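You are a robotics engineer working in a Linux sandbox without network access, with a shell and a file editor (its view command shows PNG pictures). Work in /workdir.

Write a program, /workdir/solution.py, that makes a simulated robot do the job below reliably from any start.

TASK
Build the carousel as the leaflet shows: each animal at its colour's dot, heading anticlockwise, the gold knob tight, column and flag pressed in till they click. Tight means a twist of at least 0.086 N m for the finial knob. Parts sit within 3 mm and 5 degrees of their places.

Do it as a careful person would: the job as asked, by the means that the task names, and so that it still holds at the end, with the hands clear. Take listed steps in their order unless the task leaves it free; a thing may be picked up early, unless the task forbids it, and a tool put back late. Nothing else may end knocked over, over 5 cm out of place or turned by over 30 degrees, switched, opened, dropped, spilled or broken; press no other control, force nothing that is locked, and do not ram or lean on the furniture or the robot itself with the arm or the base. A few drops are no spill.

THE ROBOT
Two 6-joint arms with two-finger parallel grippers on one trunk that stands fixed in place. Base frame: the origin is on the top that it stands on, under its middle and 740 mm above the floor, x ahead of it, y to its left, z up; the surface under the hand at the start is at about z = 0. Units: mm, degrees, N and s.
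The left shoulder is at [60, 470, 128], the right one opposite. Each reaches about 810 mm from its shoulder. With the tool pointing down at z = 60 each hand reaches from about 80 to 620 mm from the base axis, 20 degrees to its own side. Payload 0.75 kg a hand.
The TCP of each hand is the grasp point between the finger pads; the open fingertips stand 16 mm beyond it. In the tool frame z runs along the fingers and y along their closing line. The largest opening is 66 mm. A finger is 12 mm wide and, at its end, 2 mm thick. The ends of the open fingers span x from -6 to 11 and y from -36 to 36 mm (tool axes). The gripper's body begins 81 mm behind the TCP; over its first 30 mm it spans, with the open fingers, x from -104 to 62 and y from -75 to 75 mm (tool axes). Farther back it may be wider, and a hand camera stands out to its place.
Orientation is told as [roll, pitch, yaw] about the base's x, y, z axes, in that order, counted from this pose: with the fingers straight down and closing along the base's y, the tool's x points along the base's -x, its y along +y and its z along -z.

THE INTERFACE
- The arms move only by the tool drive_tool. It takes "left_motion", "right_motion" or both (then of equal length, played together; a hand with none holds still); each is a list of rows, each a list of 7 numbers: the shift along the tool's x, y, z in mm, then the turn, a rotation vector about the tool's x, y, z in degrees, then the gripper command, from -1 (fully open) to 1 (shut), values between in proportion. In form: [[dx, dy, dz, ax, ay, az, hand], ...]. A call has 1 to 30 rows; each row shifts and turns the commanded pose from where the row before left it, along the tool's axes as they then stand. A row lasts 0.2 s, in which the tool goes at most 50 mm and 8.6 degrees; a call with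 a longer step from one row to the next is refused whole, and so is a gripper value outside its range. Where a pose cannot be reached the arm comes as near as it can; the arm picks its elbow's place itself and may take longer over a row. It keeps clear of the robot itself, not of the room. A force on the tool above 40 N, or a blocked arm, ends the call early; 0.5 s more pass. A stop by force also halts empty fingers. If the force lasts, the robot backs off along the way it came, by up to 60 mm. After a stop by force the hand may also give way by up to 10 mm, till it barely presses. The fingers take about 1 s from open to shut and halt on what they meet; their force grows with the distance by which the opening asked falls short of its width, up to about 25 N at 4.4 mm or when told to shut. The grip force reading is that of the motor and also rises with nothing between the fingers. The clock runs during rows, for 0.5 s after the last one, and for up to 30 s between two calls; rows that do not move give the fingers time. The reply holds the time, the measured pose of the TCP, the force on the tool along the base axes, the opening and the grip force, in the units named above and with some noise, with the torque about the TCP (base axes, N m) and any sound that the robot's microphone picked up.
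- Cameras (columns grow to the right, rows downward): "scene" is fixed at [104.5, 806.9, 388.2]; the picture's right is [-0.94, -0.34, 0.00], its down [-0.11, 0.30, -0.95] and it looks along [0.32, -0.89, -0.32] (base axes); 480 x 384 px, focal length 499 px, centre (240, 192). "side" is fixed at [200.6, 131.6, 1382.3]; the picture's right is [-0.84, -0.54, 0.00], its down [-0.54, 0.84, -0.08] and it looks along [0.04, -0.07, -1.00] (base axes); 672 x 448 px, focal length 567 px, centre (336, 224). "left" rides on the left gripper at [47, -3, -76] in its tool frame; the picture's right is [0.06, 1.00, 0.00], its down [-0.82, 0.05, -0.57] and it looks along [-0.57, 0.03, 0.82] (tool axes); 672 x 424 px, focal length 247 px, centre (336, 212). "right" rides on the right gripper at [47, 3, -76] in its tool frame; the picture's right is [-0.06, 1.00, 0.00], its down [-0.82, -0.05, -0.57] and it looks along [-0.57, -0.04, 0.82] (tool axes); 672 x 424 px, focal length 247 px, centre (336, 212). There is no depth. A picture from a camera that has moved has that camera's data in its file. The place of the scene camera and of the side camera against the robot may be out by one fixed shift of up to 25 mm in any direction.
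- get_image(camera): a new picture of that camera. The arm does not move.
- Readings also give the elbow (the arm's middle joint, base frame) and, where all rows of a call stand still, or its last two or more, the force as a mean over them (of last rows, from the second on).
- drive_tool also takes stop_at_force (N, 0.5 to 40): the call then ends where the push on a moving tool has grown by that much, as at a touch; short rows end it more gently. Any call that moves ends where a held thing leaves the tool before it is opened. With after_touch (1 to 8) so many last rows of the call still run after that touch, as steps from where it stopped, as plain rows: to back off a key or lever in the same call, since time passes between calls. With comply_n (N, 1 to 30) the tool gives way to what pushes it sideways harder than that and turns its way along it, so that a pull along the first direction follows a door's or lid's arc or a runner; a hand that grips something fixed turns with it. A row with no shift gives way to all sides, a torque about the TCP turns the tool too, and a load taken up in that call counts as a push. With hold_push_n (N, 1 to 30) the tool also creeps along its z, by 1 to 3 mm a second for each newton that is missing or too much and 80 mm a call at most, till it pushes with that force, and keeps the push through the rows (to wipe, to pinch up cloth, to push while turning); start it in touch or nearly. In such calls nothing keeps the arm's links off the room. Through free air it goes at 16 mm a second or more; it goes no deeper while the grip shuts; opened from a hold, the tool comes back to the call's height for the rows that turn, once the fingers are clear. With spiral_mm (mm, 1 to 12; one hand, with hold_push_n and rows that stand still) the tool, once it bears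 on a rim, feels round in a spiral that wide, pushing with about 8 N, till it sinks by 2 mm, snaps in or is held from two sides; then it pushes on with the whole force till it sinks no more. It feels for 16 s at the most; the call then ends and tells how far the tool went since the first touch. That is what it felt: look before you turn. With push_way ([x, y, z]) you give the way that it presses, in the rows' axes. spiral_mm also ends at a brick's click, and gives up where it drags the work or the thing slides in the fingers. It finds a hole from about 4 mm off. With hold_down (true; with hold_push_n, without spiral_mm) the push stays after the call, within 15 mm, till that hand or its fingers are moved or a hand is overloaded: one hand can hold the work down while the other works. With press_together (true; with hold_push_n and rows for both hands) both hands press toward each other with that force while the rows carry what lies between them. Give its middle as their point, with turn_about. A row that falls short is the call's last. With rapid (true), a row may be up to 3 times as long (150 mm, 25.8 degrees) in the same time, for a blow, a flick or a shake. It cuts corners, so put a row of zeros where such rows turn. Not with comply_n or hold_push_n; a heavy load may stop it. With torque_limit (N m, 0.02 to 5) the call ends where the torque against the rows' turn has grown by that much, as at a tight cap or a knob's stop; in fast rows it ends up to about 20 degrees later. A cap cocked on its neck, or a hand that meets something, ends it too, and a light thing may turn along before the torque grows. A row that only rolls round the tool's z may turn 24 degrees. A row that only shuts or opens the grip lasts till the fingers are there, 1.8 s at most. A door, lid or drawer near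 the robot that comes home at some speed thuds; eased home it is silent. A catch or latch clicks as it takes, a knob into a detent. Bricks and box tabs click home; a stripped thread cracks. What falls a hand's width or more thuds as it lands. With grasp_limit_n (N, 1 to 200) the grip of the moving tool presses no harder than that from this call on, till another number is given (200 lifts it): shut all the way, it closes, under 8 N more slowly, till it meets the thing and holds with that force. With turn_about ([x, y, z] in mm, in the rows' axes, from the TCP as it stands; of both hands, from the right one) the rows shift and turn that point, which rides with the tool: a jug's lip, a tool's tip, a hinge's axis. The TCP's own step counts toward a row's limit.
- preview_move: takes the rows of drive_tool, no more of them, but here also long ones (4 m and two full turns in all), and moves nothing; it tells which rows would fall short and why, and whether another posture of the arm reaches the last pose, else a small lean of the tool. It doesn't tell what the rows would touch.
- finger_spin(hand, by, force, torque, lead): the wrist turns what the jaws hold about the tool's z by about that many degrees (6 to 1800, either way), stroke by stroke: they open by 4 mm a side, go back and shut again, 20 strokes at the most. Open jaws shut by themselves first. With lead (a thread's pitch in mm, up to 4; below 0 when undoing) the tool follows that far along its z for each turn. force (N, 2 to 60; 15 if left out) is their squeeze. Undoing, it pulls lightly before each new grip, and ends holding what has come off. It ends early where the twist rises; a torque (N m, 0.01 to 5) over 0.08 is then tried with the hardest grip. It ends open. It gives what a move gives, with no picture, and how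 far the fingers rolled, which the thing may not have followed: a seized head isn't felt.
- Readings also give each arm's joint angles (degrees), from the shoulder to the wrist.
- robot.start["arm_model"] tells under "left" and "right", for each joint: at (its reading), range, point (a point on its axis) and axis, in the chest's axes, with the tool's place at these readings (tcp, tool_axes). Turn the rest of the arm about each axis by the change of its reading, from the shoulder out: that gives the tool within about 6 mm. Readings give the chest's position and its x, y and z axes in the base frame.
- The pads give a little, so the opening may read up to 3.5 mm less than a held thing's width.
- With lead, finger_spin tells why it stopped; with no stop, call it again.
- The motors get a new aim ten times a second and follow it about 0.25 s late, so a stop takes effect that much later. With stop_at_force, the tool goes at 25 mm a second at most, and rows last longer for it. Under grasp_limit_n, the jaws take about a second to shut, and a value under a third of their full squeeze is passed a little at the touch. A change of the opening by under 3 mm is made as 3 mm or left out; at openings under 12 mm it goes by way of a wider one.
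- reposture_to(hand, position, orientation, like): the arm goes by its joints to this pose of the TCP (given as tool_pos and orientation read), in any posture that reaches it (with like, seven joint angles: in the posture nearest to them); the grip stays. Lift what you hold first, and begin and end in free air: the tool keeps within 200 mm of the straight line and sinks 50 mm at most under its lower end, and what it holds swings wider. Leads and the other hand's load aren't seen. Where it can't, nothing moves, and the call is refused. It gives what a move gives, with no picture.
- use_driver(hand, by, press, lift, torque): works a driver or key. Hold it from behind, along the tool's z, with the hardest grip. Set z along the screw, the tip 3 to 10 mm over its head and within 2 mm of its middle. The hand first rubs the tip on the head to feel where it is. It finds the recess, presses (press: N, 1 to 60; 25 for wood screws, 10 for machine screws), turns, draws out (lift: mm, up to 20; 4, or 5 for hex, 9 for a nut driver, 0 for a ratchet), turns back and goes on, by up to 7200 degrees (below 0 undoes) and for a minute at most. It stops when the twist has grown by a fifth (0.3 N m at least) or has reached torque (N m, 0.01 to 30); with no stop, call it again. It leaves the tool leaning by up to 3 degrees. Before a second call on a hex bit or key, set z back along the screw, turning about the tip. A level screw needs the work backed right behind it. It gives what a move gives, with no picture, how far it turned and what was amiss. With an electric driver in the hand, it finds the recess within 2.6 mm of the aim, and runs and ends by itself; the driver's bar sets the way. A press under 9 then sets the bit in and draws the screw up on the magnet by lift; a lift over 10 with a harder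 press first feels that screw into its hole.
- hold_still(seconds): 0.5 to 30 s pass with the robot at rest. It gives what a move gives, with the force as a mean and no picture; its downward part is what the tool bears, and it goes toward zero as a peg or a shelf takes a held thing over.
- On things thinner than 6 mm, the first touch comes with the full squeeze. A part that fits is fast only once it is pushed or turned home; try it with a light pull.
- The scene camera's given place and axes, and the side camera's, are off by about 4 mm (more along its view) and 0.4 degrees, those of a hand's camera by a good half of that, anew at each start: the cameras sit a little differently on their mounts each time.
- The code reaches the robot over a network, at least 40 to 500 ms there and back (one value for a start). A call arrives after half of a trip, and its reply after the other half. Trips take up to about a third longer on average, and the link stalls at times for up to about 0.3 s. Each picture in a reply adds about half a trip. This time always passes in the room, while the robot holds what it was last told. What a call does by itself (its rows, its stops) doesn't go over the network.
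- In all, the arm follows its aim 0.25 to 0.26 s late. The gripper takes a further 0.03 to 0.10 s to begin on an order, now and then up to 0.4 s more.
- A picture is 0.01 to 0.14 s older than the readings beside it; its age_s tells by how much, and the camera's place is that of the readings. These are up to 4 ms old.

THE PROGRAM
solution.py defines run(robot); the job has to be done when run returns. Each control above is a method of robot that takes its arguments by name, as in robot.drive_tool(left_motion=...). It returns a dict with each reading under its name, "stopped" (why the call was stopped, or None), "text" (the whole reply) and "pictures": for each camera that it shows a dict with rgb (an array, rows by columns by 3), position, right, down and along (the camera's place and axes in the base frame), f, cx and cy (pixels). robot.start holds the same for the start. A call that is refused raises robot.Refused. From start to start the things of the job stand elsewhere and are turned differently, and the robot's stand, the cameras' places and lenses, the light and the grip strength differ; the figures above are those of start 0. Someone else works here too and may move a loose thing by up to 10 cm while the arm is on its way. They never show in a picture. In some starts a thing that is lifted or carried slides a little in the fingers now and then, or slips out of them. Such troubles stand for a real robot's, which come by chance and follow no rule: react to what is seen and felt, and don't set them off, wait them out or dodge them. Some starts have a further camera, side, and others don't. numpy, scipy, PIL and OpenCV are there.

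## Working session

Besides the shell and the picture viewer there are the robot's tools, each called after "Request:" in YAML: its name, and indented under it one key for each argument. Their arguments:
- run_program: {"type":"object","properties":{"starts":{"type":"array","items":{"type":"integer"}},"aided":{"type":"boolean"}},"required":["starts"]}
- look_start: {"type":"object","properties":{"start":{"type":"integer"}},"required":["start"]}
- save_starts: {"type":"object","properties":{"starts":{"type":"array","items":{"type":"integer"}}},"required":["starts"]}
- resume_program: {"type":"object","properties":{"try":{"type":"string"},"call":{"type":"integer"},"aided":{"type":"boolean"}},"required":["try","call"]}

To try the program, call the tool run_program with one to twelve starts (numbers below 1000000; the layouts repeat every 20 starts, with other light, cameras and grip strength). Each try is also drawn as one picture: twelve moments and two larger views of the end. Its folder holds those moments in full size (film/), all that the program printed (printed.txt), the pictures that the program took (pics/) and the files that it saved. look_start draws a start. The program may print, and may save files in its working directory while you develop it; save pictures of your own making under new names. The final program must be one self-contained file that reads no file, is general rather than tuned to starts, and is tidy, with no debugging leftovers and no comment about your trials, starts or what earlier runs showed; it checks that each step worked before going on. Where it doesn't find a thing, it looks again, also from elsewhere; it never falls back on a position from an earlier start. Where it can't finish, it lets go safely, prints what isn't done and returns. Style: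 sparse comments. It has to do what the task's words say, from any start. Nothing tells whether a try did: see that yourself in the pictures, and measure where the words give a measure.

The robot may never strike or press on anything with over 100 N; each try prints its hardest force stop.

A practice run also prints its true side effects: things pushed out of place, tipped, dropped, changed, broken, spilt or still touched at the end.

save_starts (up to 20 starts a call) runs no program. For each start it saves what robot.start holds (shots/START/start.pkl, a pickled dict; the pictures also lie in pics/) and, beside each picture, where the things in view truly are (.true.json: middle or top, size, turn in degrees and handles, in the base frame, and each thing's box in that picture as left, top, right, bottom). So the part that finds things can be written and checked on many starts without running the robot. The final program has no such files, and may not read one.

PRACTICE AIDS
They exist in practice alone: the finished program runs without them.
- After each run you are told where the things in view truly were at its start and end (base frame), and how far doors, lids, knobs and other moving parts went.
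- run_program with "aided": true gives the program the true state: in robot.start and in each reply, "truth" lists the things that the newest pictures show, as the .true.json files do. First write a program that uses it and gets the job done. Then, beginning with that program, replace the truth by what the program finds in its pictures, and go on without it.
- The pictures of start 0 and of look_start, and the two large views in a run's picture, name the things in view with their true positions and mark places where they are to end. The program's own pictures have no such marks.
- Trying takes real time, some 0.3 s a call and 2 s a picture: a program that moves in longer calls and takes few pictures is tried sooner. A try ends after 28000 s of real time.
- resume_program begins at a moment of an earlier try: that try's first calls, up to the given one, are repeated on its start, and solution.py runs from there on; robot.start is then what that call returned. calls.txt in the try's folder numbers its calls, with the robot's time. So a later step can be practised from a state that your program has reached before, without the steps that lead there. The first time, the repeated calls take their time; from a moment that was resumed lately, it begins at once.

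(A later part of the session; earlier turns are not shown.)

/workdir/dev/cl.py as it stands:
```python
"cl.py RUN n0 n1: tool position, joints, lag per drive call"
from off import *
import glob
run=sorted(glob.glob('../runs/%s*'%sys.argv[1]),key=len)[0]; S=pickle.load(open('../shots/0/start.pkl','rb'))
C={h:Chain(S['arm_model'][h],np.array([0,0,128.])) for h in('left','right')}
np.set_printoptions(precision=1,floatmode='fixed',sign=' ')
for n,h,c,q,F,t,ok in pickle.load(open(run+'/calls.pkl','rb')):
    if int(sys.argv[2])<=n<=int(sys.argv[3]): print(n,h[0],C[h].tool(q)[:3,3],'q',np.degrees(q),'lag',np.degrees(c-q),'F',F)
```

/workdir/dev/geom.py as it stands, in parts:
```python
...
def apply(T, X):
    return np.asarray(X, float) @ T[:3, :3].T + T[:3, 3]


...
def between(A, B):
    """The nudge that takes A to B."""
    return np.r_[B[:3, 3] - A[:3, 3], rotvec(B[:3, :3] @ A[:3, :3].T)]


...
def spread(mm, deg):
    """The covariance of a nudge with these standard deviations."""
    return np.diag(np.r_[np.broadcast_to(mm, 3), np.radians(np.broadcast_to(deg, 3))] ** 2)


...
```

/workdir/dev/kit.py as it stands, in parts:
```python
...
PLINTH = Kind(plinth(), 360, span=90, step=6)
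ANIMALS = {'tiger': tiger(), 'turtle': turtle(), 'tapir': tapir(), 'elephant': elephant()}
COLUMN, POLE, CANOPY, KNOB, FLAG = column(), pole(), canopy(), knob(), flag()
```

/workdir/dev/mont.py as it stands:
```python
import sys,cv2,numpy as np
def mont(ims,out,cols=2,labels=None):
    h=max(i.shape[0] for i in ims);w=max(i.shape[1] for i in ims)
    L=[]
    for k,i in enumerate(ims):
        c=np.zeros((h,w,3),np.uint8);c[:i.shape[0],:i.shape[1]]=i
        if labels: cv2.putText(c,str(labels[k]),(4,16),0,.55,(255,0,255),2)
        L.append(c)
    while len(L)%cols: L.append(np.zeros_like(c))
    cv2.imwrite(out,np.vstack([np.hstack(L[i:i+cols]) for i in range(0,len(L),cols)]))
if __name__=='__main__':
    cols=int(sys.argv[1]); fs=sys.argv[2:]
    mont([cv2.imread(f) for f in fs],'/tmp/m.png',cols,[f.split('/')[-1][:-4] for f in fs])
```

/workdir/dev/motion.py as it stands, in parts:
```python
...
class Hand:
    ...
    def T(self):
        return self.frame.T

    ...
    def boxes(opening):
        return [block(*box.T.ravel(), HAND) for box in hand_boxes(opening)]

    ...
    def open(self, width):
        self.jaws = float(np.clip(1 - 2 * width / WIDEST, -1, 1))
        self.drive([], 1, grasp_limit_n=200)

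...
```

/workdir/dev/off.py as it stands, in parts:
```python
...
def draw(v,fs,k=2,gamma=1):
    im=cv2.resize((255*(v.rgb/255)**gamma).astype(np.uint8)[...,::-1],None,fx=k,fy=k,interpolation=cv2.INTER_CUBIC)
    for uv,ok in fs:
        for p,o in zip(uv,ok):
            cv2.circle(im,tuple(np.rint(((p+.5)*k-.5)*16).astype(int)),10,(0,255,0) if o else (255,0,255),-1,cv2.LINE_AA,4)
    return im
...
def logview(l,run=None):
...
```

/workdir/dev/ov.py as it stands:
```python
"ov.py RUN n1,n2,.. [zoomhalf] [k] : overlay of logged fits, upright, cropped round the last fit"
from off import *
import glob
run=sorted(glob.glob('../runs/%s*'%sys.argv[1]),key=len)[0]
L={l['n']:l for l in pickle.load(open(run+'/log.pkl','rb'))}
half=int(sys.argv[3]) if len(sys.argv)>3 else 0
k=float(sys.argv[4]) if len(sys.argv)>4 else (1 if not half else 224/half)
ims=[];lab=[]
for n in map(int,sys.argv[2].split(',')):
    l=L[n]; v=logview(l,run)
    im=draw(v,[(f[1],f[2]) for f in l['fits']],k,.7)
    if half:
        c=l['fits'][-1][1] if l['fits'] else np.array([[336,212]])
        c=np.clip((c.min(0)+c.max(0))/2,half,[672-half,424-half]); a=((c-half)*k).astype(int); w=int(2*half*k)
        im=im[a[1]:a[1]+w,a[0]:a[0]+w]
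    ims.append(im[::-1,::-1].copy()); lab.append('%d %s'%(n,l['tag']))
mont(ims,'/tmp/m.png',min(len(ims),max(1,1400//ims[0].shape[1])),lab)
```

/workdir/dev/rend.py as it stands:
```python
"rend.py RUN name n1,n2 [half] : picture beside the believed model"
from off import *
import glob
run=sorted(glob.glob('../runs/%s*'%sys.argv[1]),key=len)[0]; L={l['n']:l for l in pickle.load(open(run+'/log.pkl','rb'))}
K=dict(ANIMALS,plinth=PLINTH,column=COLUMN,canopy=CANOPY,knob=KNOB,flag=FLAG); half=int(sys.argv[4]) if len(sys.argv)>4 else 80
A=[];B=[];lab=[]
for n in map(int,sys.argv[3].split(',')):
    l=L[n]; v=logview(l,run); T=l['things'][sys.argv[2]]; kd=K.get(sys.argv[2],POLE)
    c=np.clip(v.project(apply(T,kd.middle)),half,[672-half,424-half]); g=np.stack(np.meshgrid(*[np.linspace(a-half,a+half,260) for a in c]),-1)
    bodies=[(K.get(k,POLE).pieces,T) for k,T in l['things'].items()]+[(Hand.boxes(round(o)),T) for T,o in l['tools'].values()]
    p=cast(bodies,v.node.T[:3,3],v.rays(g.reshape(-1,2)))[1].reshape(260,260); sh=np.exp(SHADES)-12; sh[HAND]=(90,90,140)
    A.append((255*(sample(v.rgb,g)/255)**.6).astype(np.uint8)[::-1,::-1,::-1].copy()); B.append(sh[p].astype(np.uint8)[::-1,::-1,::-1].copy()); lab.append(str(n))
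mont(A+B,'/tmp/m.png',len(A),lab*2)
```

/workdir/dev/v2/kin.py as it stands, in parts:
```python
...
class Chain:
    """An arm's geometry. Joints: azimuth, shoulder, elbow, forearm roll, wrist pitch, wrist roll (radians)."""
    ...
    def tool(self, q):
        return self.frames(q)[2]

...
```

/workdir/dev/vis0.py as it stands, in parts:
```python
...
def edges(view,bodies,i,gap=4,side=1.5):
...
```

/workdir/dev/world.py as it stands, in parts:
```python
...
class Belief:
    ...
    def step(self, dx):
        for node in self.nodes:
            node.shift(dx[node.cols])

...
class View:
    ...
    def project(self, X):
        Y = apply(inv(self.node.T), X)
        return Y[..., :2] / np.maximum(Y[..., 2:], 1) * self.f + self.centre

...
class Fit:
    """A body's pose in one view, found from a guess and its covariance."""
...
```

```bash
cd /workdir/dev; export OMP_NUM_THREADS=1 OPENBLAS_NUM_THREADS=1; sed -n '/plan tapir right fetch True \[318.43/,/plan tapir right held True \[319.01/p' ../runs/016_start2/out.txt | cut -c1-130 | head -90; python3 cl.py 016_start2 620 636;  python3 ov.py 016_start2 628,629,674,675 0 1
```

```text
plan tapir right fetch True [318.43  48.08  21.51] lean 25 t=882
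     see #587 r tapir True 129 0.72 [ 0.05  1.32 -0.15] [-4.55  3.37  0.56] chi 69
     see #589 r tapir True 138 0.67 [ 0.14  0.17 -0.31] [ 0.45 -0.31 -0.04] chi 3
   miss [0.52 0.22 0.66]
   opening 13.2
     see #595 r tapir True 78 0.55 [0.51 1.62 3.37] [ 1.94 -0.97  0.34] chi 4
plan tapir right held True [318.44  48.14  21.5 ] lean 23 t=906
     see #597 r plinth True 122 0.76 [ 0.03  0.05 -0.  ] [ 0.    0.   -0.02] chi 2
     see #597 r tapir True 73 0.6 [-3.9  -3.99 -1.73] [-4.86  4.22  0.88] chi 17
   vantage 70 [  30.   27.  173.   20. -129.] 0.38
     see #601 l plinth True 198 0.82 [-0.02 -0.   -0.01] [ 0.   -0.    0.05] chi 7
     see #601 l tapir True 121 0.65 [5.6  5.82 0.06] [10.81 -8.56 -0.33] chi 617
     see #602 r plinth True 141 0.77 [-0.02 -0.01  0.  ] [ 0.    0.   -0.01] chi 1
     see #602 r tapir True 79 0.75 [-0.41  0.51  0.09] [0.84 0.18 0.36] chi 19
   misfit [ 5.85  7.23 34.1 ] [11.87 -8.37  0.03]
     see #604 l plinth True 201 0.78 [-0.04 -0.01  0.  ] [0. 0. 0.] chi 3
     see #604 l tapir True 111 0.77 [ 0.42 -0.16 -0.02] [-0.36 -0.33 -0.1 ] chi 8
     see #605 r plinth True 111 0.67 [ 0.02  0.07 -0.01] [ 0.    0.   -0.01] chi 5
     see #605 r tapir True 149 0.85 [-2.07  0.95  0.34] [1.5  1.36 1.68] chi 65
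   misfit [ 1.33  2.07 36.26] [2.25 0.46 1.41]
     see #607 l plinth True 189 0.72 [-0.02 -0.01  0.  ] [-0.  0.  0.] chi 1
     see #607 l tapir True 111 0.68 [ 0.3   0.33 -0.2 ] [-0.29  0.08  0.04] chi 14
     see #608 r plinth True 119 0.67 [ 0.    0.03 -0.  ] [ 0.    0.   -0.01] chi 2
     see #608 r tapir True 144 0.88 [-0.56  0.06  0.46] [ 1.3   0.5  -1.51] chi 43
   misfit [ 0.62  0.73 40.2 ] [ 1.02  0.48 -1.68]
     see #610 l plinth True 188 0.74 [-0.01 -0.01  0.  ] [ 0.  0. -0.] chi 2
     see #610 l tapir True 109 0.72 [ 0.02  0.35 -0.71] [-0.36  0.18  0.03] chi 16
     see #611 r plinth True 102 0.69 [-0.    0.02 -0.01] [ 0.    0.   -0.01] chi 3
     see #611 r tapir True 124 0.67 [-4.59 -8.77  3.91] [-9.12  5.01 -0.01] chi 962
   misfit [-3.74 -5.96 32.06] [-9.3   4.9   0.15]
     see #613 l plinth True 186 0.75 [-0.03 -0.    0.  ] [0.   0.   0.01] chi 2
     see #613 l tapir True 120 0.73 [ 6.08  8.4  -2.31] [ 7.52 -6.4  -0.4 ] chi 534
     see #614 r plinth True 125 0.71 [-0.03 -0.02 -0.  ] [ 0.    0.   -0.01] chi 2
     see #614 r tapir True 153 0.86 [-0.83  0.6   0.06] [0.91 0.77 1.15] chi 17
   misfit [ 4.94  9.38 31.92] [ 8.39 -5.4   0.42]
     see #616 l plinth True 186 0.75 [-0.02  0.    0.  ] [0. 0. 0.] chi 1
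     see #616 l tapir True 111 0.73 [ 0.    0.18 -0.07] [-0.1  -0.09 -0.01] chi 11
     see #617 r plinth True 104 0.66 [ 0.01  0.02 -0.01] [ 0.   -0.   -0.01] chi 2
     see #617 r tapir True 137 0.78 [-4.6  -7.31  2.39] [-9.84  6.42 -0.78] chi 711
   misfit [-3.99 -6.81 32.89] [-9.86  6.22 -0.85]
TROUBLE the tapir cannot be held upright
plan tapir right held True [318.59  47.98  21.49] lean 26 t=946
     see #622 r plinth True 135 0.83 [ 0.15 -0.04 -0.  ] [-0.    0.   -0.22] chi 0
     see #622 r tapir True 132 0.77 [ 1.84  2.1  -0.85] [ 0.46 -1.5   0.92] chi 5
   vantage 70 [-12.  27. 172.   2.  62.] 0.38
     see #625 l plinth True 199 0.75 [-0.1   0.14  0.  ] [-0.    0.    0.11] chi 2
     see #625 l tapir True 103 0.78 [5.02 3.43 0.33] [ 6.12 -6.68 -1.75] chi 175
     see #626 r plinth True 124 0.68 [-0.02  0.07  0.  ] [-0.   -0.   -0.05] chi 2
     see #626 r tapir True 79 0.78 [-0.05  0.46 -0.19] [1.93 0.13 0.27] chi 31
   misfit [ 4.66  5.11 34.68] [ 8.36 -6.24 -1.91]
     see #628 l plinth True 191 0.71 [-0.04  0.05  0.  ] [0.   0.   0.03] chi 2
     see #628 l tapir True 95 0.72 [ 0.35 -0.1  -0.17] [-0.3   0.07 -0.09] chi 15
     see #629 r plinth True 104 0.58 [ 0.12  0.03 -0.01] [ 0.   -0.    0.05] chi 4
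     see #629 r tapir True 79 0.65 [-0.12  0.16 -0.03] [0.2  0.13 0.01] chi 6
   misfit [ 0.52  0.46 27.92] [ 0.04  0.36 -0.26]
== checkpoint 629 hover tapir t=975 real 1262
   .   9.9 r -0.6 t  0.3 F -0.9
   .  10.0 r  0.0 t  0.0 F 3.2
   .  10.1 r -0.6 t  0.1 F 4.5
   .  10.1 r -1.6 t  0.1 F 9.0
   .  10.1 r -2.2 t  0.1 F 10.0
   BLOCKED
     see #636 l plinth True 202 0.73 [0.08 0.82 0.  ] [ 0.    0.   -0.11] chi 2
     see #636 l tapir True 96 0.83 [ 0.25 -1.1   0.02] [-1.1  -0.44 -0.62] chi 4
     see #637 r plinth True 105 0.63 [0.1  0.04 0.  ] [ 0.    0.   -0.02] chi 1
     see #637 r tapir True 83 0.71 [-0.42  0.72 -0.02] [1.01 0.61 0.43] chi 19
   misfit [ 0.56 -0.2  32.4 ] [-0.06  0.1  -0.24]
     see #639 l plinth True 195 0.71 [-0.07  0.06  0.  ] [ 0.    0.   -0.01] chi 2
     see #639 l tapir True 92 0.67 [ 0.09 -0.04 -0.13] [-0.22  0.05  0.05] chi 7
     see #640 r plinth True 102 0.6 [ 0.06 -0.03  0.  ] [-0.   -0.   -0.01] chi 1
     see #640 r tapir True 82 0.62 [-3.67 -5.28 -2.14] [-5.85  3.83  0.52] chi 923
   misfit [-2.14 -4.11 25.5 ] [-5.71  3.49  0.59]
     see #642 l plinth True 197 0.75 [-0.03  0.02  0.  ] [ 0.    0.   -0.01] chi 1
     see #642 l tapir True 105 0.73 [3.92 4.35 3.  ] [ 4.78 -4.39 -0.59] chi 352
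     see #643 r plinth True 123 0.63 [-0.04 -0.08 -0.  ] [-0.    0.   -0.09] chi 5
     see #643 r tapir True 82 0.87 [-0.22  0.82 -0.08] [1.78 0.18 0.27] chi 36
   misfit [ 3.57  4.09 40.9 ] [ 6.37 -4.37 -0.24]
     see #645 l plinth True 194 0.73 [-0.01  0.04  0.  ] [0.   0.   0.01] chi 2
     see #645 l tapir True 95 0.67 [ 0.09 -0.16 -0.21] [-0.34  0.13 -0.04] chi 17
     see #646 r plinth True 105 0.58 [ 0.05 -0.02 -0.  ] [-0. -0.  0.] chi 1
     see #646 r tapir True 83 0.59 [-3.46 -4.69 -3.1 ] [-5.75  4.02  0.16] chi 874
   misfit [-2.11 -4.2  25.82] [-5.75  4.16 -0.05]
     see #648 l plinth True 197 0.74 [-0.02 -0.    0.  ] [ 0.  0. -0.] chi 1
     see #648 l tapir True 107 0.7 [3.58 3.39 3.88] [ 4.52 -4.3  -0.61] chi 388
     see #649 r plinth True 122 0.61 [-0.04 -0.08 -0.  ] [-0.    0.   -0.07] chi 6
     see #649 r tapir True 79 0.85 [-0.56  1.12  0.01] [1.32 0.55 0.74] chi 30
   misfit [ 3.67  5.04 41.1 ] [ 5.84 -3.72  0.35]
     see #651 l plinth True 194 0.71 [-0.02  0.02  0.  ] [0. 0. 0.] chi 2
     see #651 l tapir True 91 0.76 [ 0.2  -0.1  -0.14] [-0.3   0.01  0.03] chi 10
     see #652 r plinth True 103 0.57 [ 0.06  0.   -0.  ] [-0. -0.  0.] chi 2
620 l [ 217.3  339.5  267.6] q [-43.6 -23.5 102.8   4.0  91.7  -3.6] lag [-0.2  0.1 -1.0  0.0  0.6 -0.1] F [ 1.0 -0.3 -2.6]
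621 r [ 315.3   45.3  113.7] q [64.6 40.0 63.2 -3.5 51.2  5.3] lag [-0.1 -1.5  0.2 -0.1 -0.2  0.2] F [ 2.5  6.4 -0.8]
623 l [ 299.7  112.7  103.7] q [-69.0  13.3 120.5  95.3  28.8 -33.8] lag [ 0.0  0.2 -0.4 -1.3 -0.6  1.3] F [-1.6  2.9  1.4]
624 r [ 315.0   44.8  107.2] q [64.3 40.9 62.7 -2.5 52.0  6.6] lag [-0.4  0.5 -0.2  0.3 -0.1 -0.2] F [-2.2 -6.1 -1.0]
627 r [ 315.6   47.9  102.3] q [ 63.3  48.7  47.8   1.5  69.1   1.8] lag [-0.3  0.7 -0.4  0.1 -0.1 -0.3] F [-6.6 -9.1 -0.9]
630 r [ 315.7   48.2  102.4] q [ 63.2  48.8  47.7   1.6  69.2   1.9] lag [-0.2  0.6  0.0  0.0 -0.4 -0.3] F [-2.2 -5.3  3.2]
631 r [ 316.0   48.6  102.5] q [ 63.2  48.8  47.6   1.5  69.1   2.0] lag [-0.2  0.6  0.3  0.1 -0.5 -0.4] F [-2.3 -3.3  4.5]
632 r [ 316.4   49.4  102.5] q [ 63.2  48.9  47.5   1.5  68.9   2.1] lag [-0.2  0.5  0.6  0.1 -0.6 -0.6] F [-1.4 -0.2  9.0]
633 r [ 316.6   49.7  102.5] q [ 63.2  48.8  47.7   1.5  68.6   2.1] lag [-0.2  0.5  0.8  0.1 -0.6 -0.6] F [-1.5  0.2 10.0]
634 r [ 316.8   50.3  116.3] q [ 63.2  48.8  45.0   1.5  71.5   2.2] lag [-0.2 -1.9  0.2  0.1 -0.4 -0.3] F [ 0.2  0.4 -3.1]
635 r [ 316.3   48.5  106.4] q [ 63.3  48.8  47.0   1.2  69.8   1.9] lag [ 0.0 -1.7  0.6 -0.1 -0.4 -0.5] F [ 3.8  9.1  1.1]
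```

View /tmp/m.png

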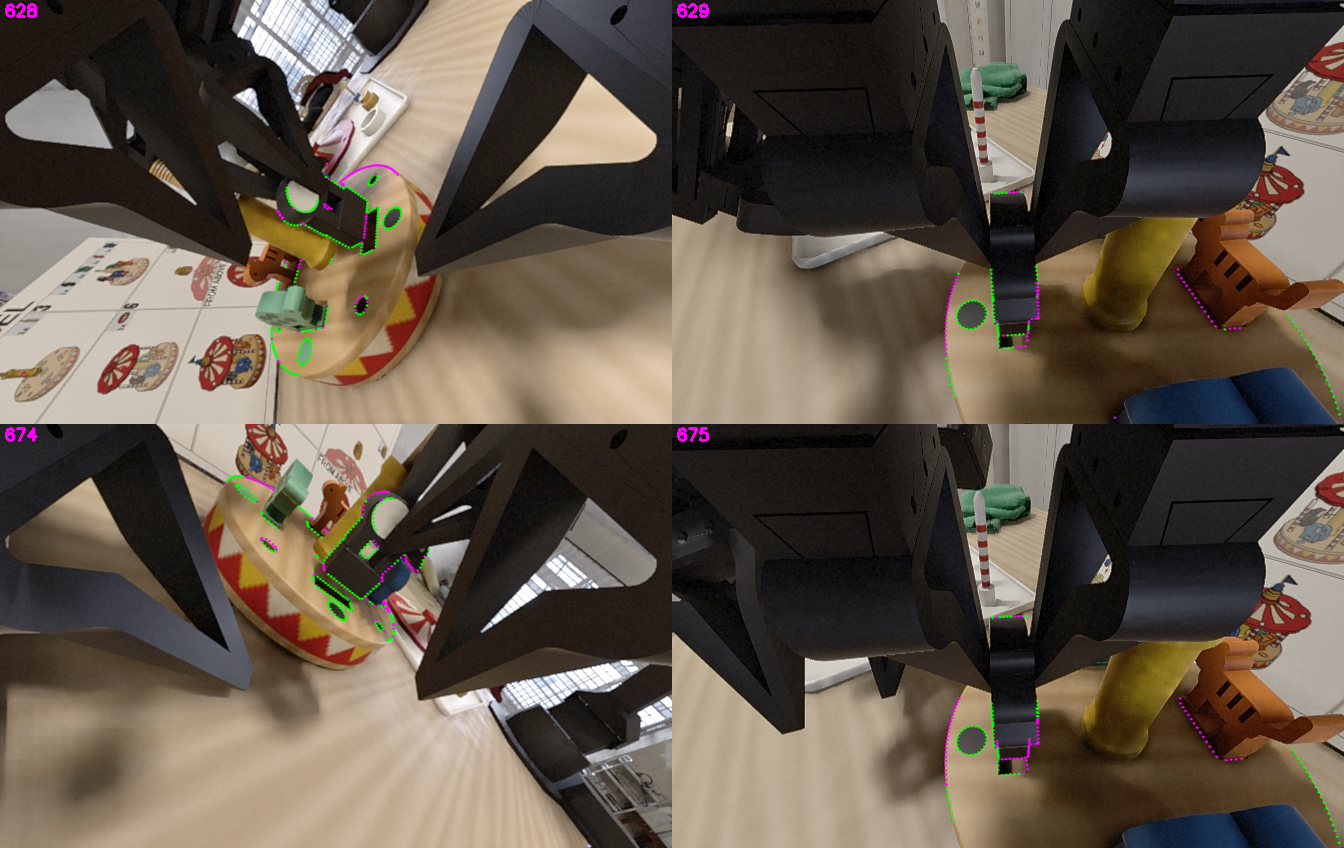

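```bash
cd /workdir/dev; export OMP_NUM_THREADS=1 OPENBLAS_NUM_THREADS=1
sed -n '/in knob/,/slipped/p' ../runs/016_start10/out.txt | grep -v "see #" | cut -c1-220; grep "plan knob" ../runs/016_start{3,5,10}/out.txt | cut -c1-140; python3 - <<'E'
from off import *
S=pickle.load(open('../shots/0/start.pkl','rb'))
C={h:Chain(S['arm_model'][h],np.array([0,0,128.])) for h in('left','right')}
np.set_printoptions(precision=1,floatmode='fixed',sign=' ')
for run,a,b in (('016_start10',196,250),('016_start3',490,523)):
  for n,h,c,q,F,t,ok in pickle.load(open('../runs/%s/calls.pkl'%run,'rb')):
    if a<=n<=b: T=C[h].tool(q); print(n,h[0],T[:3,3],'q6 %.1f'%np.degrees(q[5]),'lag',np.degrees(c-q),'F',F,'tw %.2f'%(-T[:3,2]@t),ok)
E
```

```text
== checkpoint 197 in knob t=393 real 540
   stroke True rolled 145 twist -0.02 0.03 [ 1.1  0.5 -1.8]
   TRUE knob [248.0, -55.0, 182.0] yaw 39.0 tilt 0
   TRUE plinth [248.0, -55.0, 20.0] yaw -16.0 tilt 0
   regrip [ 0.6  -2.38  1.63] knob over 4.4 tilt 2.3
   opening 27.8 [-0.1   0.94  0.69]
   stroke True rolled 270 twist 0.05 0.04 [ 1.6  3.2 -0.2]
   TRUE knob [247.0, -55.0, 182.0] yaw 131.0 tilt 1
   TRUE plinth [245.0, -56.0, 21.0] yaw -25.0 tilt 0
   regrip [-4.59 -5.47 -0.95] knob over 3.6 tilt 2.6
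   opening 29.3 [ 0.11  0.21 -1.37]
   stroke True rolled 269 twist 0.04 0.02 [ 3.2  3.1 -0.2]
   TRUE knob [240.0, -64.0, 180.0] yaw -8.0 tilt 0
   TRUE plinth [240.0, -64.0, 20.0] yaw -24.0 tilt 0
   regrip [ 1.61 -1.52 -6.63] knob over 2.1 tilt 2.5
   opening 28.0 [ 0.43  0.46 -0.19]
   stroke True rolled 270 twist 0.02 0.01 [3.1 4.3 0. ]
   TRUE knob [240.0, -63.0, 179.0] yaw 86.0 tilt 0
   TRUE plinth [240.0, -63.0, 20.0] yaw -24.0 tilt 0
   regrip [ 0.78 -0.1  -4.64] knob over 0.8 tilt 2.0
   opening 27.8 [-0.24  0.84 -0.15]
   stroke True rolled 270 twist 0.02 0.05 [1.2 3.1 3.5]
   TRUE knob [240.0, -63.0, 177.0] yaw 177.0 tilt 0
   TRUE plinth [240.0, -63.0, 20.0] yaw -24.0 tilt 0
   regrip [ 0.08 -1.33 -5.17] knob over -0.8 tilt 2.0
   opening 27.8 [ 0.45  0.82 -1.51]
   #259 ['stopped in row 16 (right hand): the held thing left the tool; the commanded pose is now the measured one']
TROUBLE the knob slipped out
../runs/016_start3/out.txt:plan knob right fetch False [160.   0.   0.] lean 0 t=524
../runs/016_start3/out.txt:plan knob right held False [160.   0.   0.] lean 5 t=554
../runs/016_start3/out.txt:plan knob left fetch True [347.13  40.86 165.22] lean 3 t=576
../runs/016_start3/out.txt:plan knob left held True [347.47  40.62 165.34] lean 3 t=598
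../runs/016_start5/out.txt:plan knob right fetch False [415.  15.   0.] lean 6 t=245
../runs/016_start5/out.txt:plan knob right held False [415.  15.   0.] lean 5 t=270
../runs/016_start5/out.txt:plan knob left fetch True [251.9   78.47 165.2 ] lean 6 t=291
../runs/016_start5/out.txt:plan knob left held True [251.66  78.36 165.21] lean 3 t=314
../runs/016_start10/out.txt:plan knob right fetch True [246.47 -53.8  165.22] lean 0 t=326
../runs/016_start10/out.txt:plan knob right held True [246.54 -53.77 165.22] lean 0 t=348
../runs/016_start10/out.txt:plan knob right fetch True [237.96 -64.76 165.24] lean 0 t=568
../runs/016_start10/out.txt:plan knob right held True [237.96 -64.7  165.23] lean 5 t=586
196 r [244.6 -50.4 191.5] q6 -10.8 lag [-0.1 -0.7  0.6  0.2 -0.4  0.2] F [ 1.1  2.6  2.2] tw 0.03 True
197 r [245.0 -50.7 190.7] q6 -10.6 lag [ 0.0 -0.6  0.8  0.2 -0.5  0.0] F [ 3.2  4.8  9.5] tw 0.02 True
198 r [244.8 -50.3 190.2] q6 -0.8 lag [-0.0 -0.6  0.7  0.2 -0.3  0.2] F [ 2.2  4.3  8.7] tw -0.02 True
199 r [244.9 -49.5 188.8] q6 134.8 lag [-0.2 -0.5  0.4  0.4  0.2  0.4] F [ 1.1  0.5 -1.8] tw 0.03 True
200 r [244.8 -49.9 188.9] q6 135.0 lag [-0.0 -0.5 -0.1  0.3  0.0 -0.3] F [-2.7 -4.1 -8.0] tw 0.00 True
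201 r [244.7 -49.8 189.0] q6 135.0 lag [-0.1 -0.5 -0.1  0.3 -0.0 -0.3] F [-0.4 -2.0 -0.2] tw -0.00 True
203 r [244.8 -48.9 189.5] q6 -134.5 lag [-0.1 -0.6  0.1  0.3 -0.0 -0.7] F [-0.5 -1.6 -0.7] tw -0.02 True
206 r [244.1 -50.5 187.7] q6 -134.7 lag [-0.3 -1.5  0.2  0.3  0.3 -0.2] F [ 3.1  7.1  2.2] tw -0.01 True
207 r [244.7 -50.1 189.1] q6 -134.5 lag [-0.3 -1.7 -0.6  0.3  0.1 -0.2] F [-0.5 -0.5 -3.1] tw -0.00 True
208 r [244.9 -50.6 190.4] q6 -134.5 lag [-0.2 -1.8  0.4  0.1  0.1 -0.4] F [ 3.3  7.5  1.9] tw 0.01 True
209 r [245.0 -51.8 190.4] q6 -134.6 lag [-0.1 -1.7  0.2  0.2 -0.1 -0.4] F [ 1.9  4.6  0.0] tw -0.01 True
210 r [245.1 -51.7 190.4] q6 -125.4 lag [-0.2 -1.7  0.2  0.2  0.0  0.4] F [ 3.1  6.8  2.9] tw 0.05 True
212 r [244.2 -52.7 189.3] q6 135.0 lag [-0.1 -1.4 -0.1  0.1 -0.0  0.4] F [ 1.6  3.2 -0.2] tw 0.04 True
213 r [244.5 -52.8 189.2] q6 135.1 lag [-0.1 -0.9 -0.1  0.4  0.1 -0.2] F [-0.8 -3.0 -2.1] tw -0.04 True
214 r [244.0 -53.1 189.2] q6 135.2 lag [-0.1 -1.0 -0.1  0.4 -0.1 -0.2] F [-2.6 -3.8 -9.0] tw 0.01 True
216 r [242.5 -52.7 191.0] q6 -134.8 lag [-0.3 -0.9  0.2  0.3 -0.4 -0.5] F [-0.9 -2.6 -1.9] tw -0.01 True
219 r [237.9 -57.1 191.3] q6 -134.6 lag [ 0.1 -1.9  0.8  0.1 -0.5  0.3] F [ 3.1  8.3  1.7] tw 0.03 True
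220 r [237.6 -57.5 191.5] q6 -134.5 lag [ 0.0 -1.7  0.6  0.3 -0.2  0.1] F [ 3.6  4.1  0.8] tw 0.02 True
221 r [237.5 -57.6 191.5] q6 -124.8 lag [-0.0 -1.6  0.5  0.4 -0.2  0.5] F [ 3.1  2.4 -0.2] tw 0.04 True
223 r [237.1 -58.3 192.4] q6 135.0 lag [-0.0 -1.4  0.6  0.4 -0.5  0.5] F [ 3.2  3.1 -0.2] tw 0.02 True
224 r [237.1 -58.3 192.4] q6 135.2 lag [-0.1 -1.0  0.2  0.3 -0.2 -0.3] F [-0.4  0.0  0.8] tw 0.01 True
225 r [236.7 -58.7 193.9] q6 135.2 lag [-0.1 -1.0  0.4  0.4 -0.6 -0.2] F [-2.6 -4.2 -3.2] tw -0.03 True
227 r [236.2 -58.2 195.5] q6 -134.8 lag [-0.2 -0.9  0.6  0.3 -0.6 -0.4] F [ 0.3  0.9 -0.2] tw -0.05 True
230 r [237.9 -59.0 191.4] q6 -135.4 lag [-0.1 -1.8  1.1  0.1 -0.8  0.0] F [ 2.8  6.9  3.0] tw 0.02 True
231 r [236.5 -58.1 188.9] q6 -135.0 lag [-0.2 -0.7  1.0  0.4 -0.7  0.3] F [ 1.1  4.5  2.0] tw 0.02 True
232 r [236.4 -58.3 188.7] q6 -135.0 lag [-0.3 -1.8  0.9  0.5 -0.6 -0.0] F [ 2.9  7.6  2.4] tw -0.01 True
233 r [237.1 -59.2 188.9] q6 -135.0 lag [-0.1 -1.6  0.7  0.3 -0.5 -0.1] F [ 1.7  4.1 -0.4] tw -0.02 True
234 r [237.0 -59.3 188.9] q6 -125.7 lag [-0.1 -1.6  0.7  0.3 -0.6  0.6] F [ 1.9  3.4  0.6] tw 0.02 True
236 r [237.4 -59.7 189.2] q6 135.3 lag [-0.1 -1.4  0.8  0.4 -0.6  0.3] F [ 3.1  4.3  0.0] tw 0.01 True
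237 r [237.8 -59.6 189.5] q6 135.4 lag [-0.1 -1.0  0.5  0.4 -0.4  0.0] F [ 1.7  1.7 -0.2] tw -0.03 True
238 r [237.2 -60.5 190.1] q6 135.4 lag [-0.2 -1.0  0.6  0.4 -0.8  0.0] F [-0.9 -4.2 -3.2] tw 0.03 True
240 r [237.2 -59.4 192.2] q6 -134.4 lag [-0.1 -0.9  0.8  0.1 -0.7 -0.6] F [-0.2  0.8 -0.7] tw -0.01 True
243 r [237.6 -59.3 188.5] q6 -134.5 lag [-0.2 -0.1  1.0  0.2 -0.8 -0.1] F [-0.8 -0.2 -0.2] tw -0.01 True
244 r [237.9 -59.6 187.6] q6 -134.6 lag [-0.1 -0.1  0.8  0.2 -0.7 -0.0] F [-0.8 -1.8 -0.1] tw -0.01 True
245 r [237.9 -59.6 187.5] q6 -124.8 lag [-0.2 -0.0  0.7  0.3 -0.6  0.2] F [ 0.6  1.3  4.0] tw 0.02 True
247 r [237.5 -59.5 186.6] q6 135.1 lag [-0.2 -0.2  1.0  0.2 -1.0  0.2] F [ 1.2  3.1  3.5] tw 0.05 True
248 r [237.4 -60.8 186.6] q6 135.5 lag [-0.1 -0.9  0.4  0.4 -0.7 -0.4] F [-0.7 -2.6 -7.7] tw -0.02 True
249 r [237.0 -60.5 186.9] q6 135.5 lag [-0.1 -0.9  0.4  0.2 -0.7 -0.3] F [-0.7 -1.7 -1.7] tw -0.01 True
490 l [ 338.2   37.3  184.6] q6 -125.1 lag [-0.0 -1.8  1.0 -0.3 -0.8  0.6] F [ 3.3 -5.4  0.5] tw 0.04 True
492 l [ 336.7   38.6  185.1] q6 135.1 lag [ 0.0 -1.7  1.2 -0.2 -1.4  0.5] F [-2.2  1.8 -4.0] tw 0.02 True
493 l [ 336.6   38.6  185.0] q6 135.5 lag [ 0.1 -1.0  1.0 -0.3 -1.0  0.1] F [-2.6  3.7 -2.2] tw -0.01 True
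494 l [ 336.7   39.1  185.0] q6 135.5 lag [ 0.1 -1.0  1.0 -0.3 -1.2  0.0] F [-2.7  4.5 -8.5] tw -0.00 True
496 l [ 336.2   38.0  186.6] q6 -134.8 lag [ 0.1 -1.0  1.2 -0.0 -1.1 -0.1] F [ 2.3 -3.8  0.2] tw -0.02 True
499 l [ 342.2   37.6  190.0] q6 -134.2 lag [ 0.2  0.2  1.2 -0.2 -1.3  0.4] F [-6.4  8.8 -3.8] tw 0.03 True
500 l [ 342.3   37.7  185.1] q6 -134.5 lag [-0.2  0.2  1.5 -0.0 -1.3  0.1] F [ 1.4 -1.6  3.4] tw -0.01 True
501 l [ 342.6   37.8  184.8] q6 -134.6 lag [-0.2  0.2  1.4 -0.2 -1.2  0.2] F [-2.0  4.9  0.3] tw -0.05 True
502 l [ 342.7   37.8  184.7] q6 -125.0 lag [-0.1  0.2  1.5 -0.4 -1.2  0.6] F [-0.2  1.3  2.2] tw 0.02 True
504 l [ 342.6   37.5  182.5] q6 120.2 lag [ 0.0  0.0  0.0  0.0  0.0  0.0] F [ 0.1 -1.2  0.9] tw -0.10 False
505 l [ 342.6   37.5  182.5] q6 120.3 lag [-0.0 -0.1  0.1  0.1 -0.1  1.0] F [ 1.8 -1.1  0.7] tw 0.06 True
506 l [ 342.7   37.5  182.5] q6 121.1 lag [-0.1 -0.0  0.0  0.1 -0.0  1.2] F [ 0.9 -0.6  0.4] tw 0.19 True
507 l [ 342.8   37.6  182.5] q6 122.1 lag [-0.0 -0.0  0.0  0.1 -0.0  1.2] F [ 0.2 -0.8 -0.4] tw 0.18 True
508 l [ 342.9   37.6  182.5] q6 123.0 lag [-0.1  0.0 -0.0  0.1  0.0  1.2] F [ 0.5 -1.0 -0.8] tw 0.19 True
509 l [ 343.0   37.6  182.5] q6 124.0 lag [-0.1 -0.0  0.0  0.0  0.0  1.3] F [-1.4  1.6 -2.3] tw 0.17 True
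510 l [ 343.0   37.6  182.5] q6 125.1 lag [-0.1 -0.1  0.1  0.0 -0.1  1.2] F [-1.6  1.9 -4.5] tw 0.18 True
511 l [ 343.1   37.6  182.6] q6 126.2 lag [-0.1 -0.1  0.1  0.1 -0.1  1.0] F [-2.5  3.8 -3.8] tw 0.19 True
512 l [ 343.0   37.6  182.6] q6 126.9 lag [-0.1 -0.1  0.2  0.1 -0.1  1.3] F [-1.6  2.2 -4.3] tw 0.20 True
513 l [ 342.9   37.7  182.7] q6 128.1 lag [-0.0 -0.0  0.1 -0.0 -0.1  1.2] F [-3.9  4.8 -6.5] tw 0.14 True
514 l [ 343.0   37.7  182.7] q6 129.2 lag [-0.0 -0.1  0.2 -0.0 -0.2  1.1] F [ 0.0 -0.3 -0.6] tw 0.22 True
515 l [ 343.0   37.7  182.6] q6 129.9 lag [-0.1 -0.1  0.1  0.1 -0.1  1.3] F [ 0.2 -0.3 -0.7] tw 0.20 True
516 l [ 343.0   37.7  182.6] q6 131.1 lag [-0.1 -0.1  0.1  0.1 -0.1  1.1] F [-0.7 -0.4 -1.6] tw 0.22 True
517 l [ 343.1   37.7  182.6] q6 131.8 lag [-0.1 -0.1  0.2  0.1 -0.2  1.4] F [ 1.1 -0.4 -0.3] tw 0.23 True
518 l [ 343.2   37.7  182.6] q6 132.9 lag [-0.1 -0.1  0.2  0.0 -0.2  1.3] F [-1.4  1.1 -3.3] tw 0.20 True
519 l [ 343.3   37.4  182.6] q6 132.9 lag [ 0.0 -0.9  1.2 -0.3 -1.0  0.3] F [ 4.9 -6.8  8.4] tw 0.07 True
520 l [ 341.9   36.0  179.8] q6 132.9 lag [ 0.0 -0.8  0.6  0.3 -0.4  0.3] F [ 4.2 -5.7  2.5] tw 0.03 True
521 l [ 342.6   35.7  214.4] q6 132.4 lag [ 0.1  0.8 -0.3 -0.0  0.1  0.4] F [-7.5  9.2 -4.6] tw -0.01 True
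```

```bash
cd /workdir/dev; export OMP_NUM_THREADS=1 OPENBLAS_NUM_THREADS=1; grep -n -B22 "elephant does not go home" ../runs/016_start2/out.txt | cut -c1-140; grep -n -B12 "tapir does not go home" ../runs/016_start2/out.txt | cut -c1-140; python3 rend.py 016_start17 knob 324,327,328,313 45
```

```text
404-   .  -0.6 r -0.7 t  0.2 F 1.6
405-   .  -1.5 r -0.3 t  0.3 F 1.7
406-   .  -1.8 r -0.4 t  0.4 F 1.5
407-   .  -2.9 r -0.5 t  0.5 F 1.6
408-   .  -3.1 r -0.5 t  0.4 F 3.0
409-   .  -4.5 r -0.4 t  0.2 F 1.9
410-   .  -4.5 r  0.6 t  0.1 F 1.9
411-   .  -5.3 r  0.6 t  0.0 F 2.4
412-   .  -7.7 r  0.6 t -0.1 F 2.4
413-   .  -9.2 r  0.4 t  0.0 F 3.5
414-   . -11.8 r  0.5 t  0.0 F 1.5
415-   . -14.1 r  0.4 t -0.1 F 1.3
416-   . -16.4 r  0.2 t -0.2 F 2.3
417-   . -16.9 r  0.0 t -0.3 F 4.4
418-   . -17.1 r -0.9 t -0.2 F 6.5
419-== checkpoint 351 in elephant t=541 real 708
420-   P   0.9 [-3.1  3.7  6.5]
421-     see #353 r plinth True 141 0.78 [-0.1 -0.4  0. ] [-0.   -0.    0.18] chi 1
422-     see #353 r elephant True 63 0.79 [ 0.7  -1.38 -0.61] [-1.58 -0.93  0.22] chi 1
423-     see #354 l plinth True 136 0.74 [ 0.13 -0.17 -0.  ] [0.01 0.   0.12] chi 3
424-     see #354 l elephant True 80 0.94 [-0.32  0.28  0.4 ] [ 0.41  0.27 -0.24] chi 6
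425-   misfit [ 1.92 -2.63  1.1 ] [-2.59 -1.18 -0.02]
426:TROUBLE the elephant does not go home
930-   .  -8.8 r  0.5 t  0.6 F 3.8
931-   . -10.6 r  0.6 t  0.6 F 4.9
932-   . -11.3 r -0.1 t  0.3 F 5.9
933-== checkpoint 756 in tapir t=1128 real 1469
934-   p   6.7 [-0.28  0.02] [-2.05  1.06 -0.05] [ 0.1 -1.7  5.9]
935-   p   6.1 [-0.75  0.1 ] [-1.41  1.05  0.75] [-4.3 -9.8  5.4]
936-   P   6.7 [ -4.  -10.3   9.6]
937-     see #760 l plinth True 188 0.73 [1.73 1.19 0.  ] [-0.   -0.    0.43] chi 4
938-     see #760 l tapir True 87 0.71 [-0.34  0.52 -0.32] [ 0.35 -0.04 -0.29] chi 2
939-     see #761 r plinth True 96 0.6 [-0.34  0.46  0.  ] [ 0.    0.01 -0.3 ] chi 7
940-     see #761 r tapir True 69 0.61 [ 0.35 -0.63  0.23] [ 0.27 -0.5   0.55] chi 33
941-   misfit [0.35 0.24 6.41] [ 1.59 -1.17 -1.33]
942:TROUBLE the tapir does not go home
```

View /tmp/m.png

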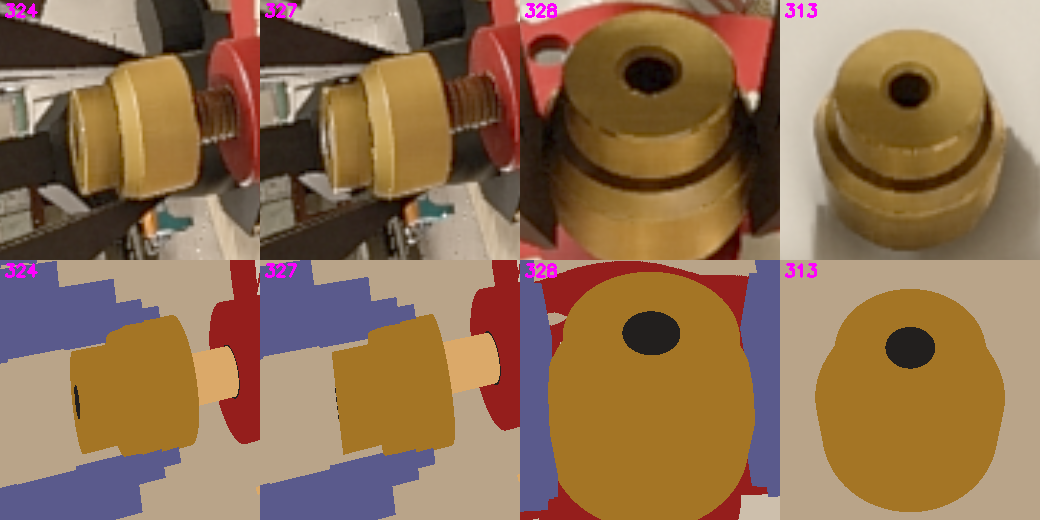

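```bash
cd /workdir/dev; export OMP_NUM_THREADS=1 OPENBLAS_NUM_THREADS=1; cat > fitdbg.py <<'E'
"fitdbg.py RUN name n1,n2 [half] : local refit at the believed pose, edges drawn"
from off import *
import glob
run=sorted(glob.glob('../runs/%s*'%sys.argv[1]),key=len)[0]; L={l['n']:l for l in pickle.load(open(run+'/log.pkl','rb'))}
K=dict(ANIMALS,plinth=PLINTH,column=COLUMN,canopy=CANOPY,knob=KNOB,flag=FLAG); half=int(sys.argv[4]) if len(sys.argv)>4 else 45
A=[];lab=[];name=sys.argv[2]
for n in map(int,sys.argv[3].split(',')):
    l=L[n]; v=logview(l,run); T=l['things'][name]; kd=K.get(name,POLE); h=list(l['rep']['pictures'])[0]
    others=[(K.get(k,POLE).pieces,T) for k,T in l['things'].items() if k!=name]+[(Hand.boxes(round(o)),T) for T,o in l['tools'].values()]
    f=Fit(v,kd.pieces,T,spread(.4,.6),others,np.random.default_rng(0)); d=between(T,f.T)
    print(n,f.count,round(f.quality,2),d[:3],np.degrees(d[3:]))
    k=170/half; im=draw(v,[(v.project(apply(f.T,f.edges.X)),f.good)],k,.7)
    c=np.clip(v.project(apply(T,kd.middle)),half,[672-half,424-half]); a=((c-half)*k).astype(int)
    A.append(im[a[1]:a[1]+340,a[0]:a[0]+340][::-1,::-1].copy()); lab.append(str(n))
mont(A,'/tmp/m.png',4,lab)
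E
python3 fitdbg.py 016_start17 knob 324,327,328,313 38
```

```text
324 39 0.23 [ 0.    0.03 -0.24] [ 0.   -0.02  0.  ]
327 49 0.55 [ 0.04 -0.11  0.01] [ 0.17 -0.14 -0.  ]
328 62 0.82 [-0.04  0.01  0.01] [-0.07  0.06  0.  ]
313 126 0.67 [ 0.01 -0.06  0.06] [-0.02 -0.31  0.  ]
```

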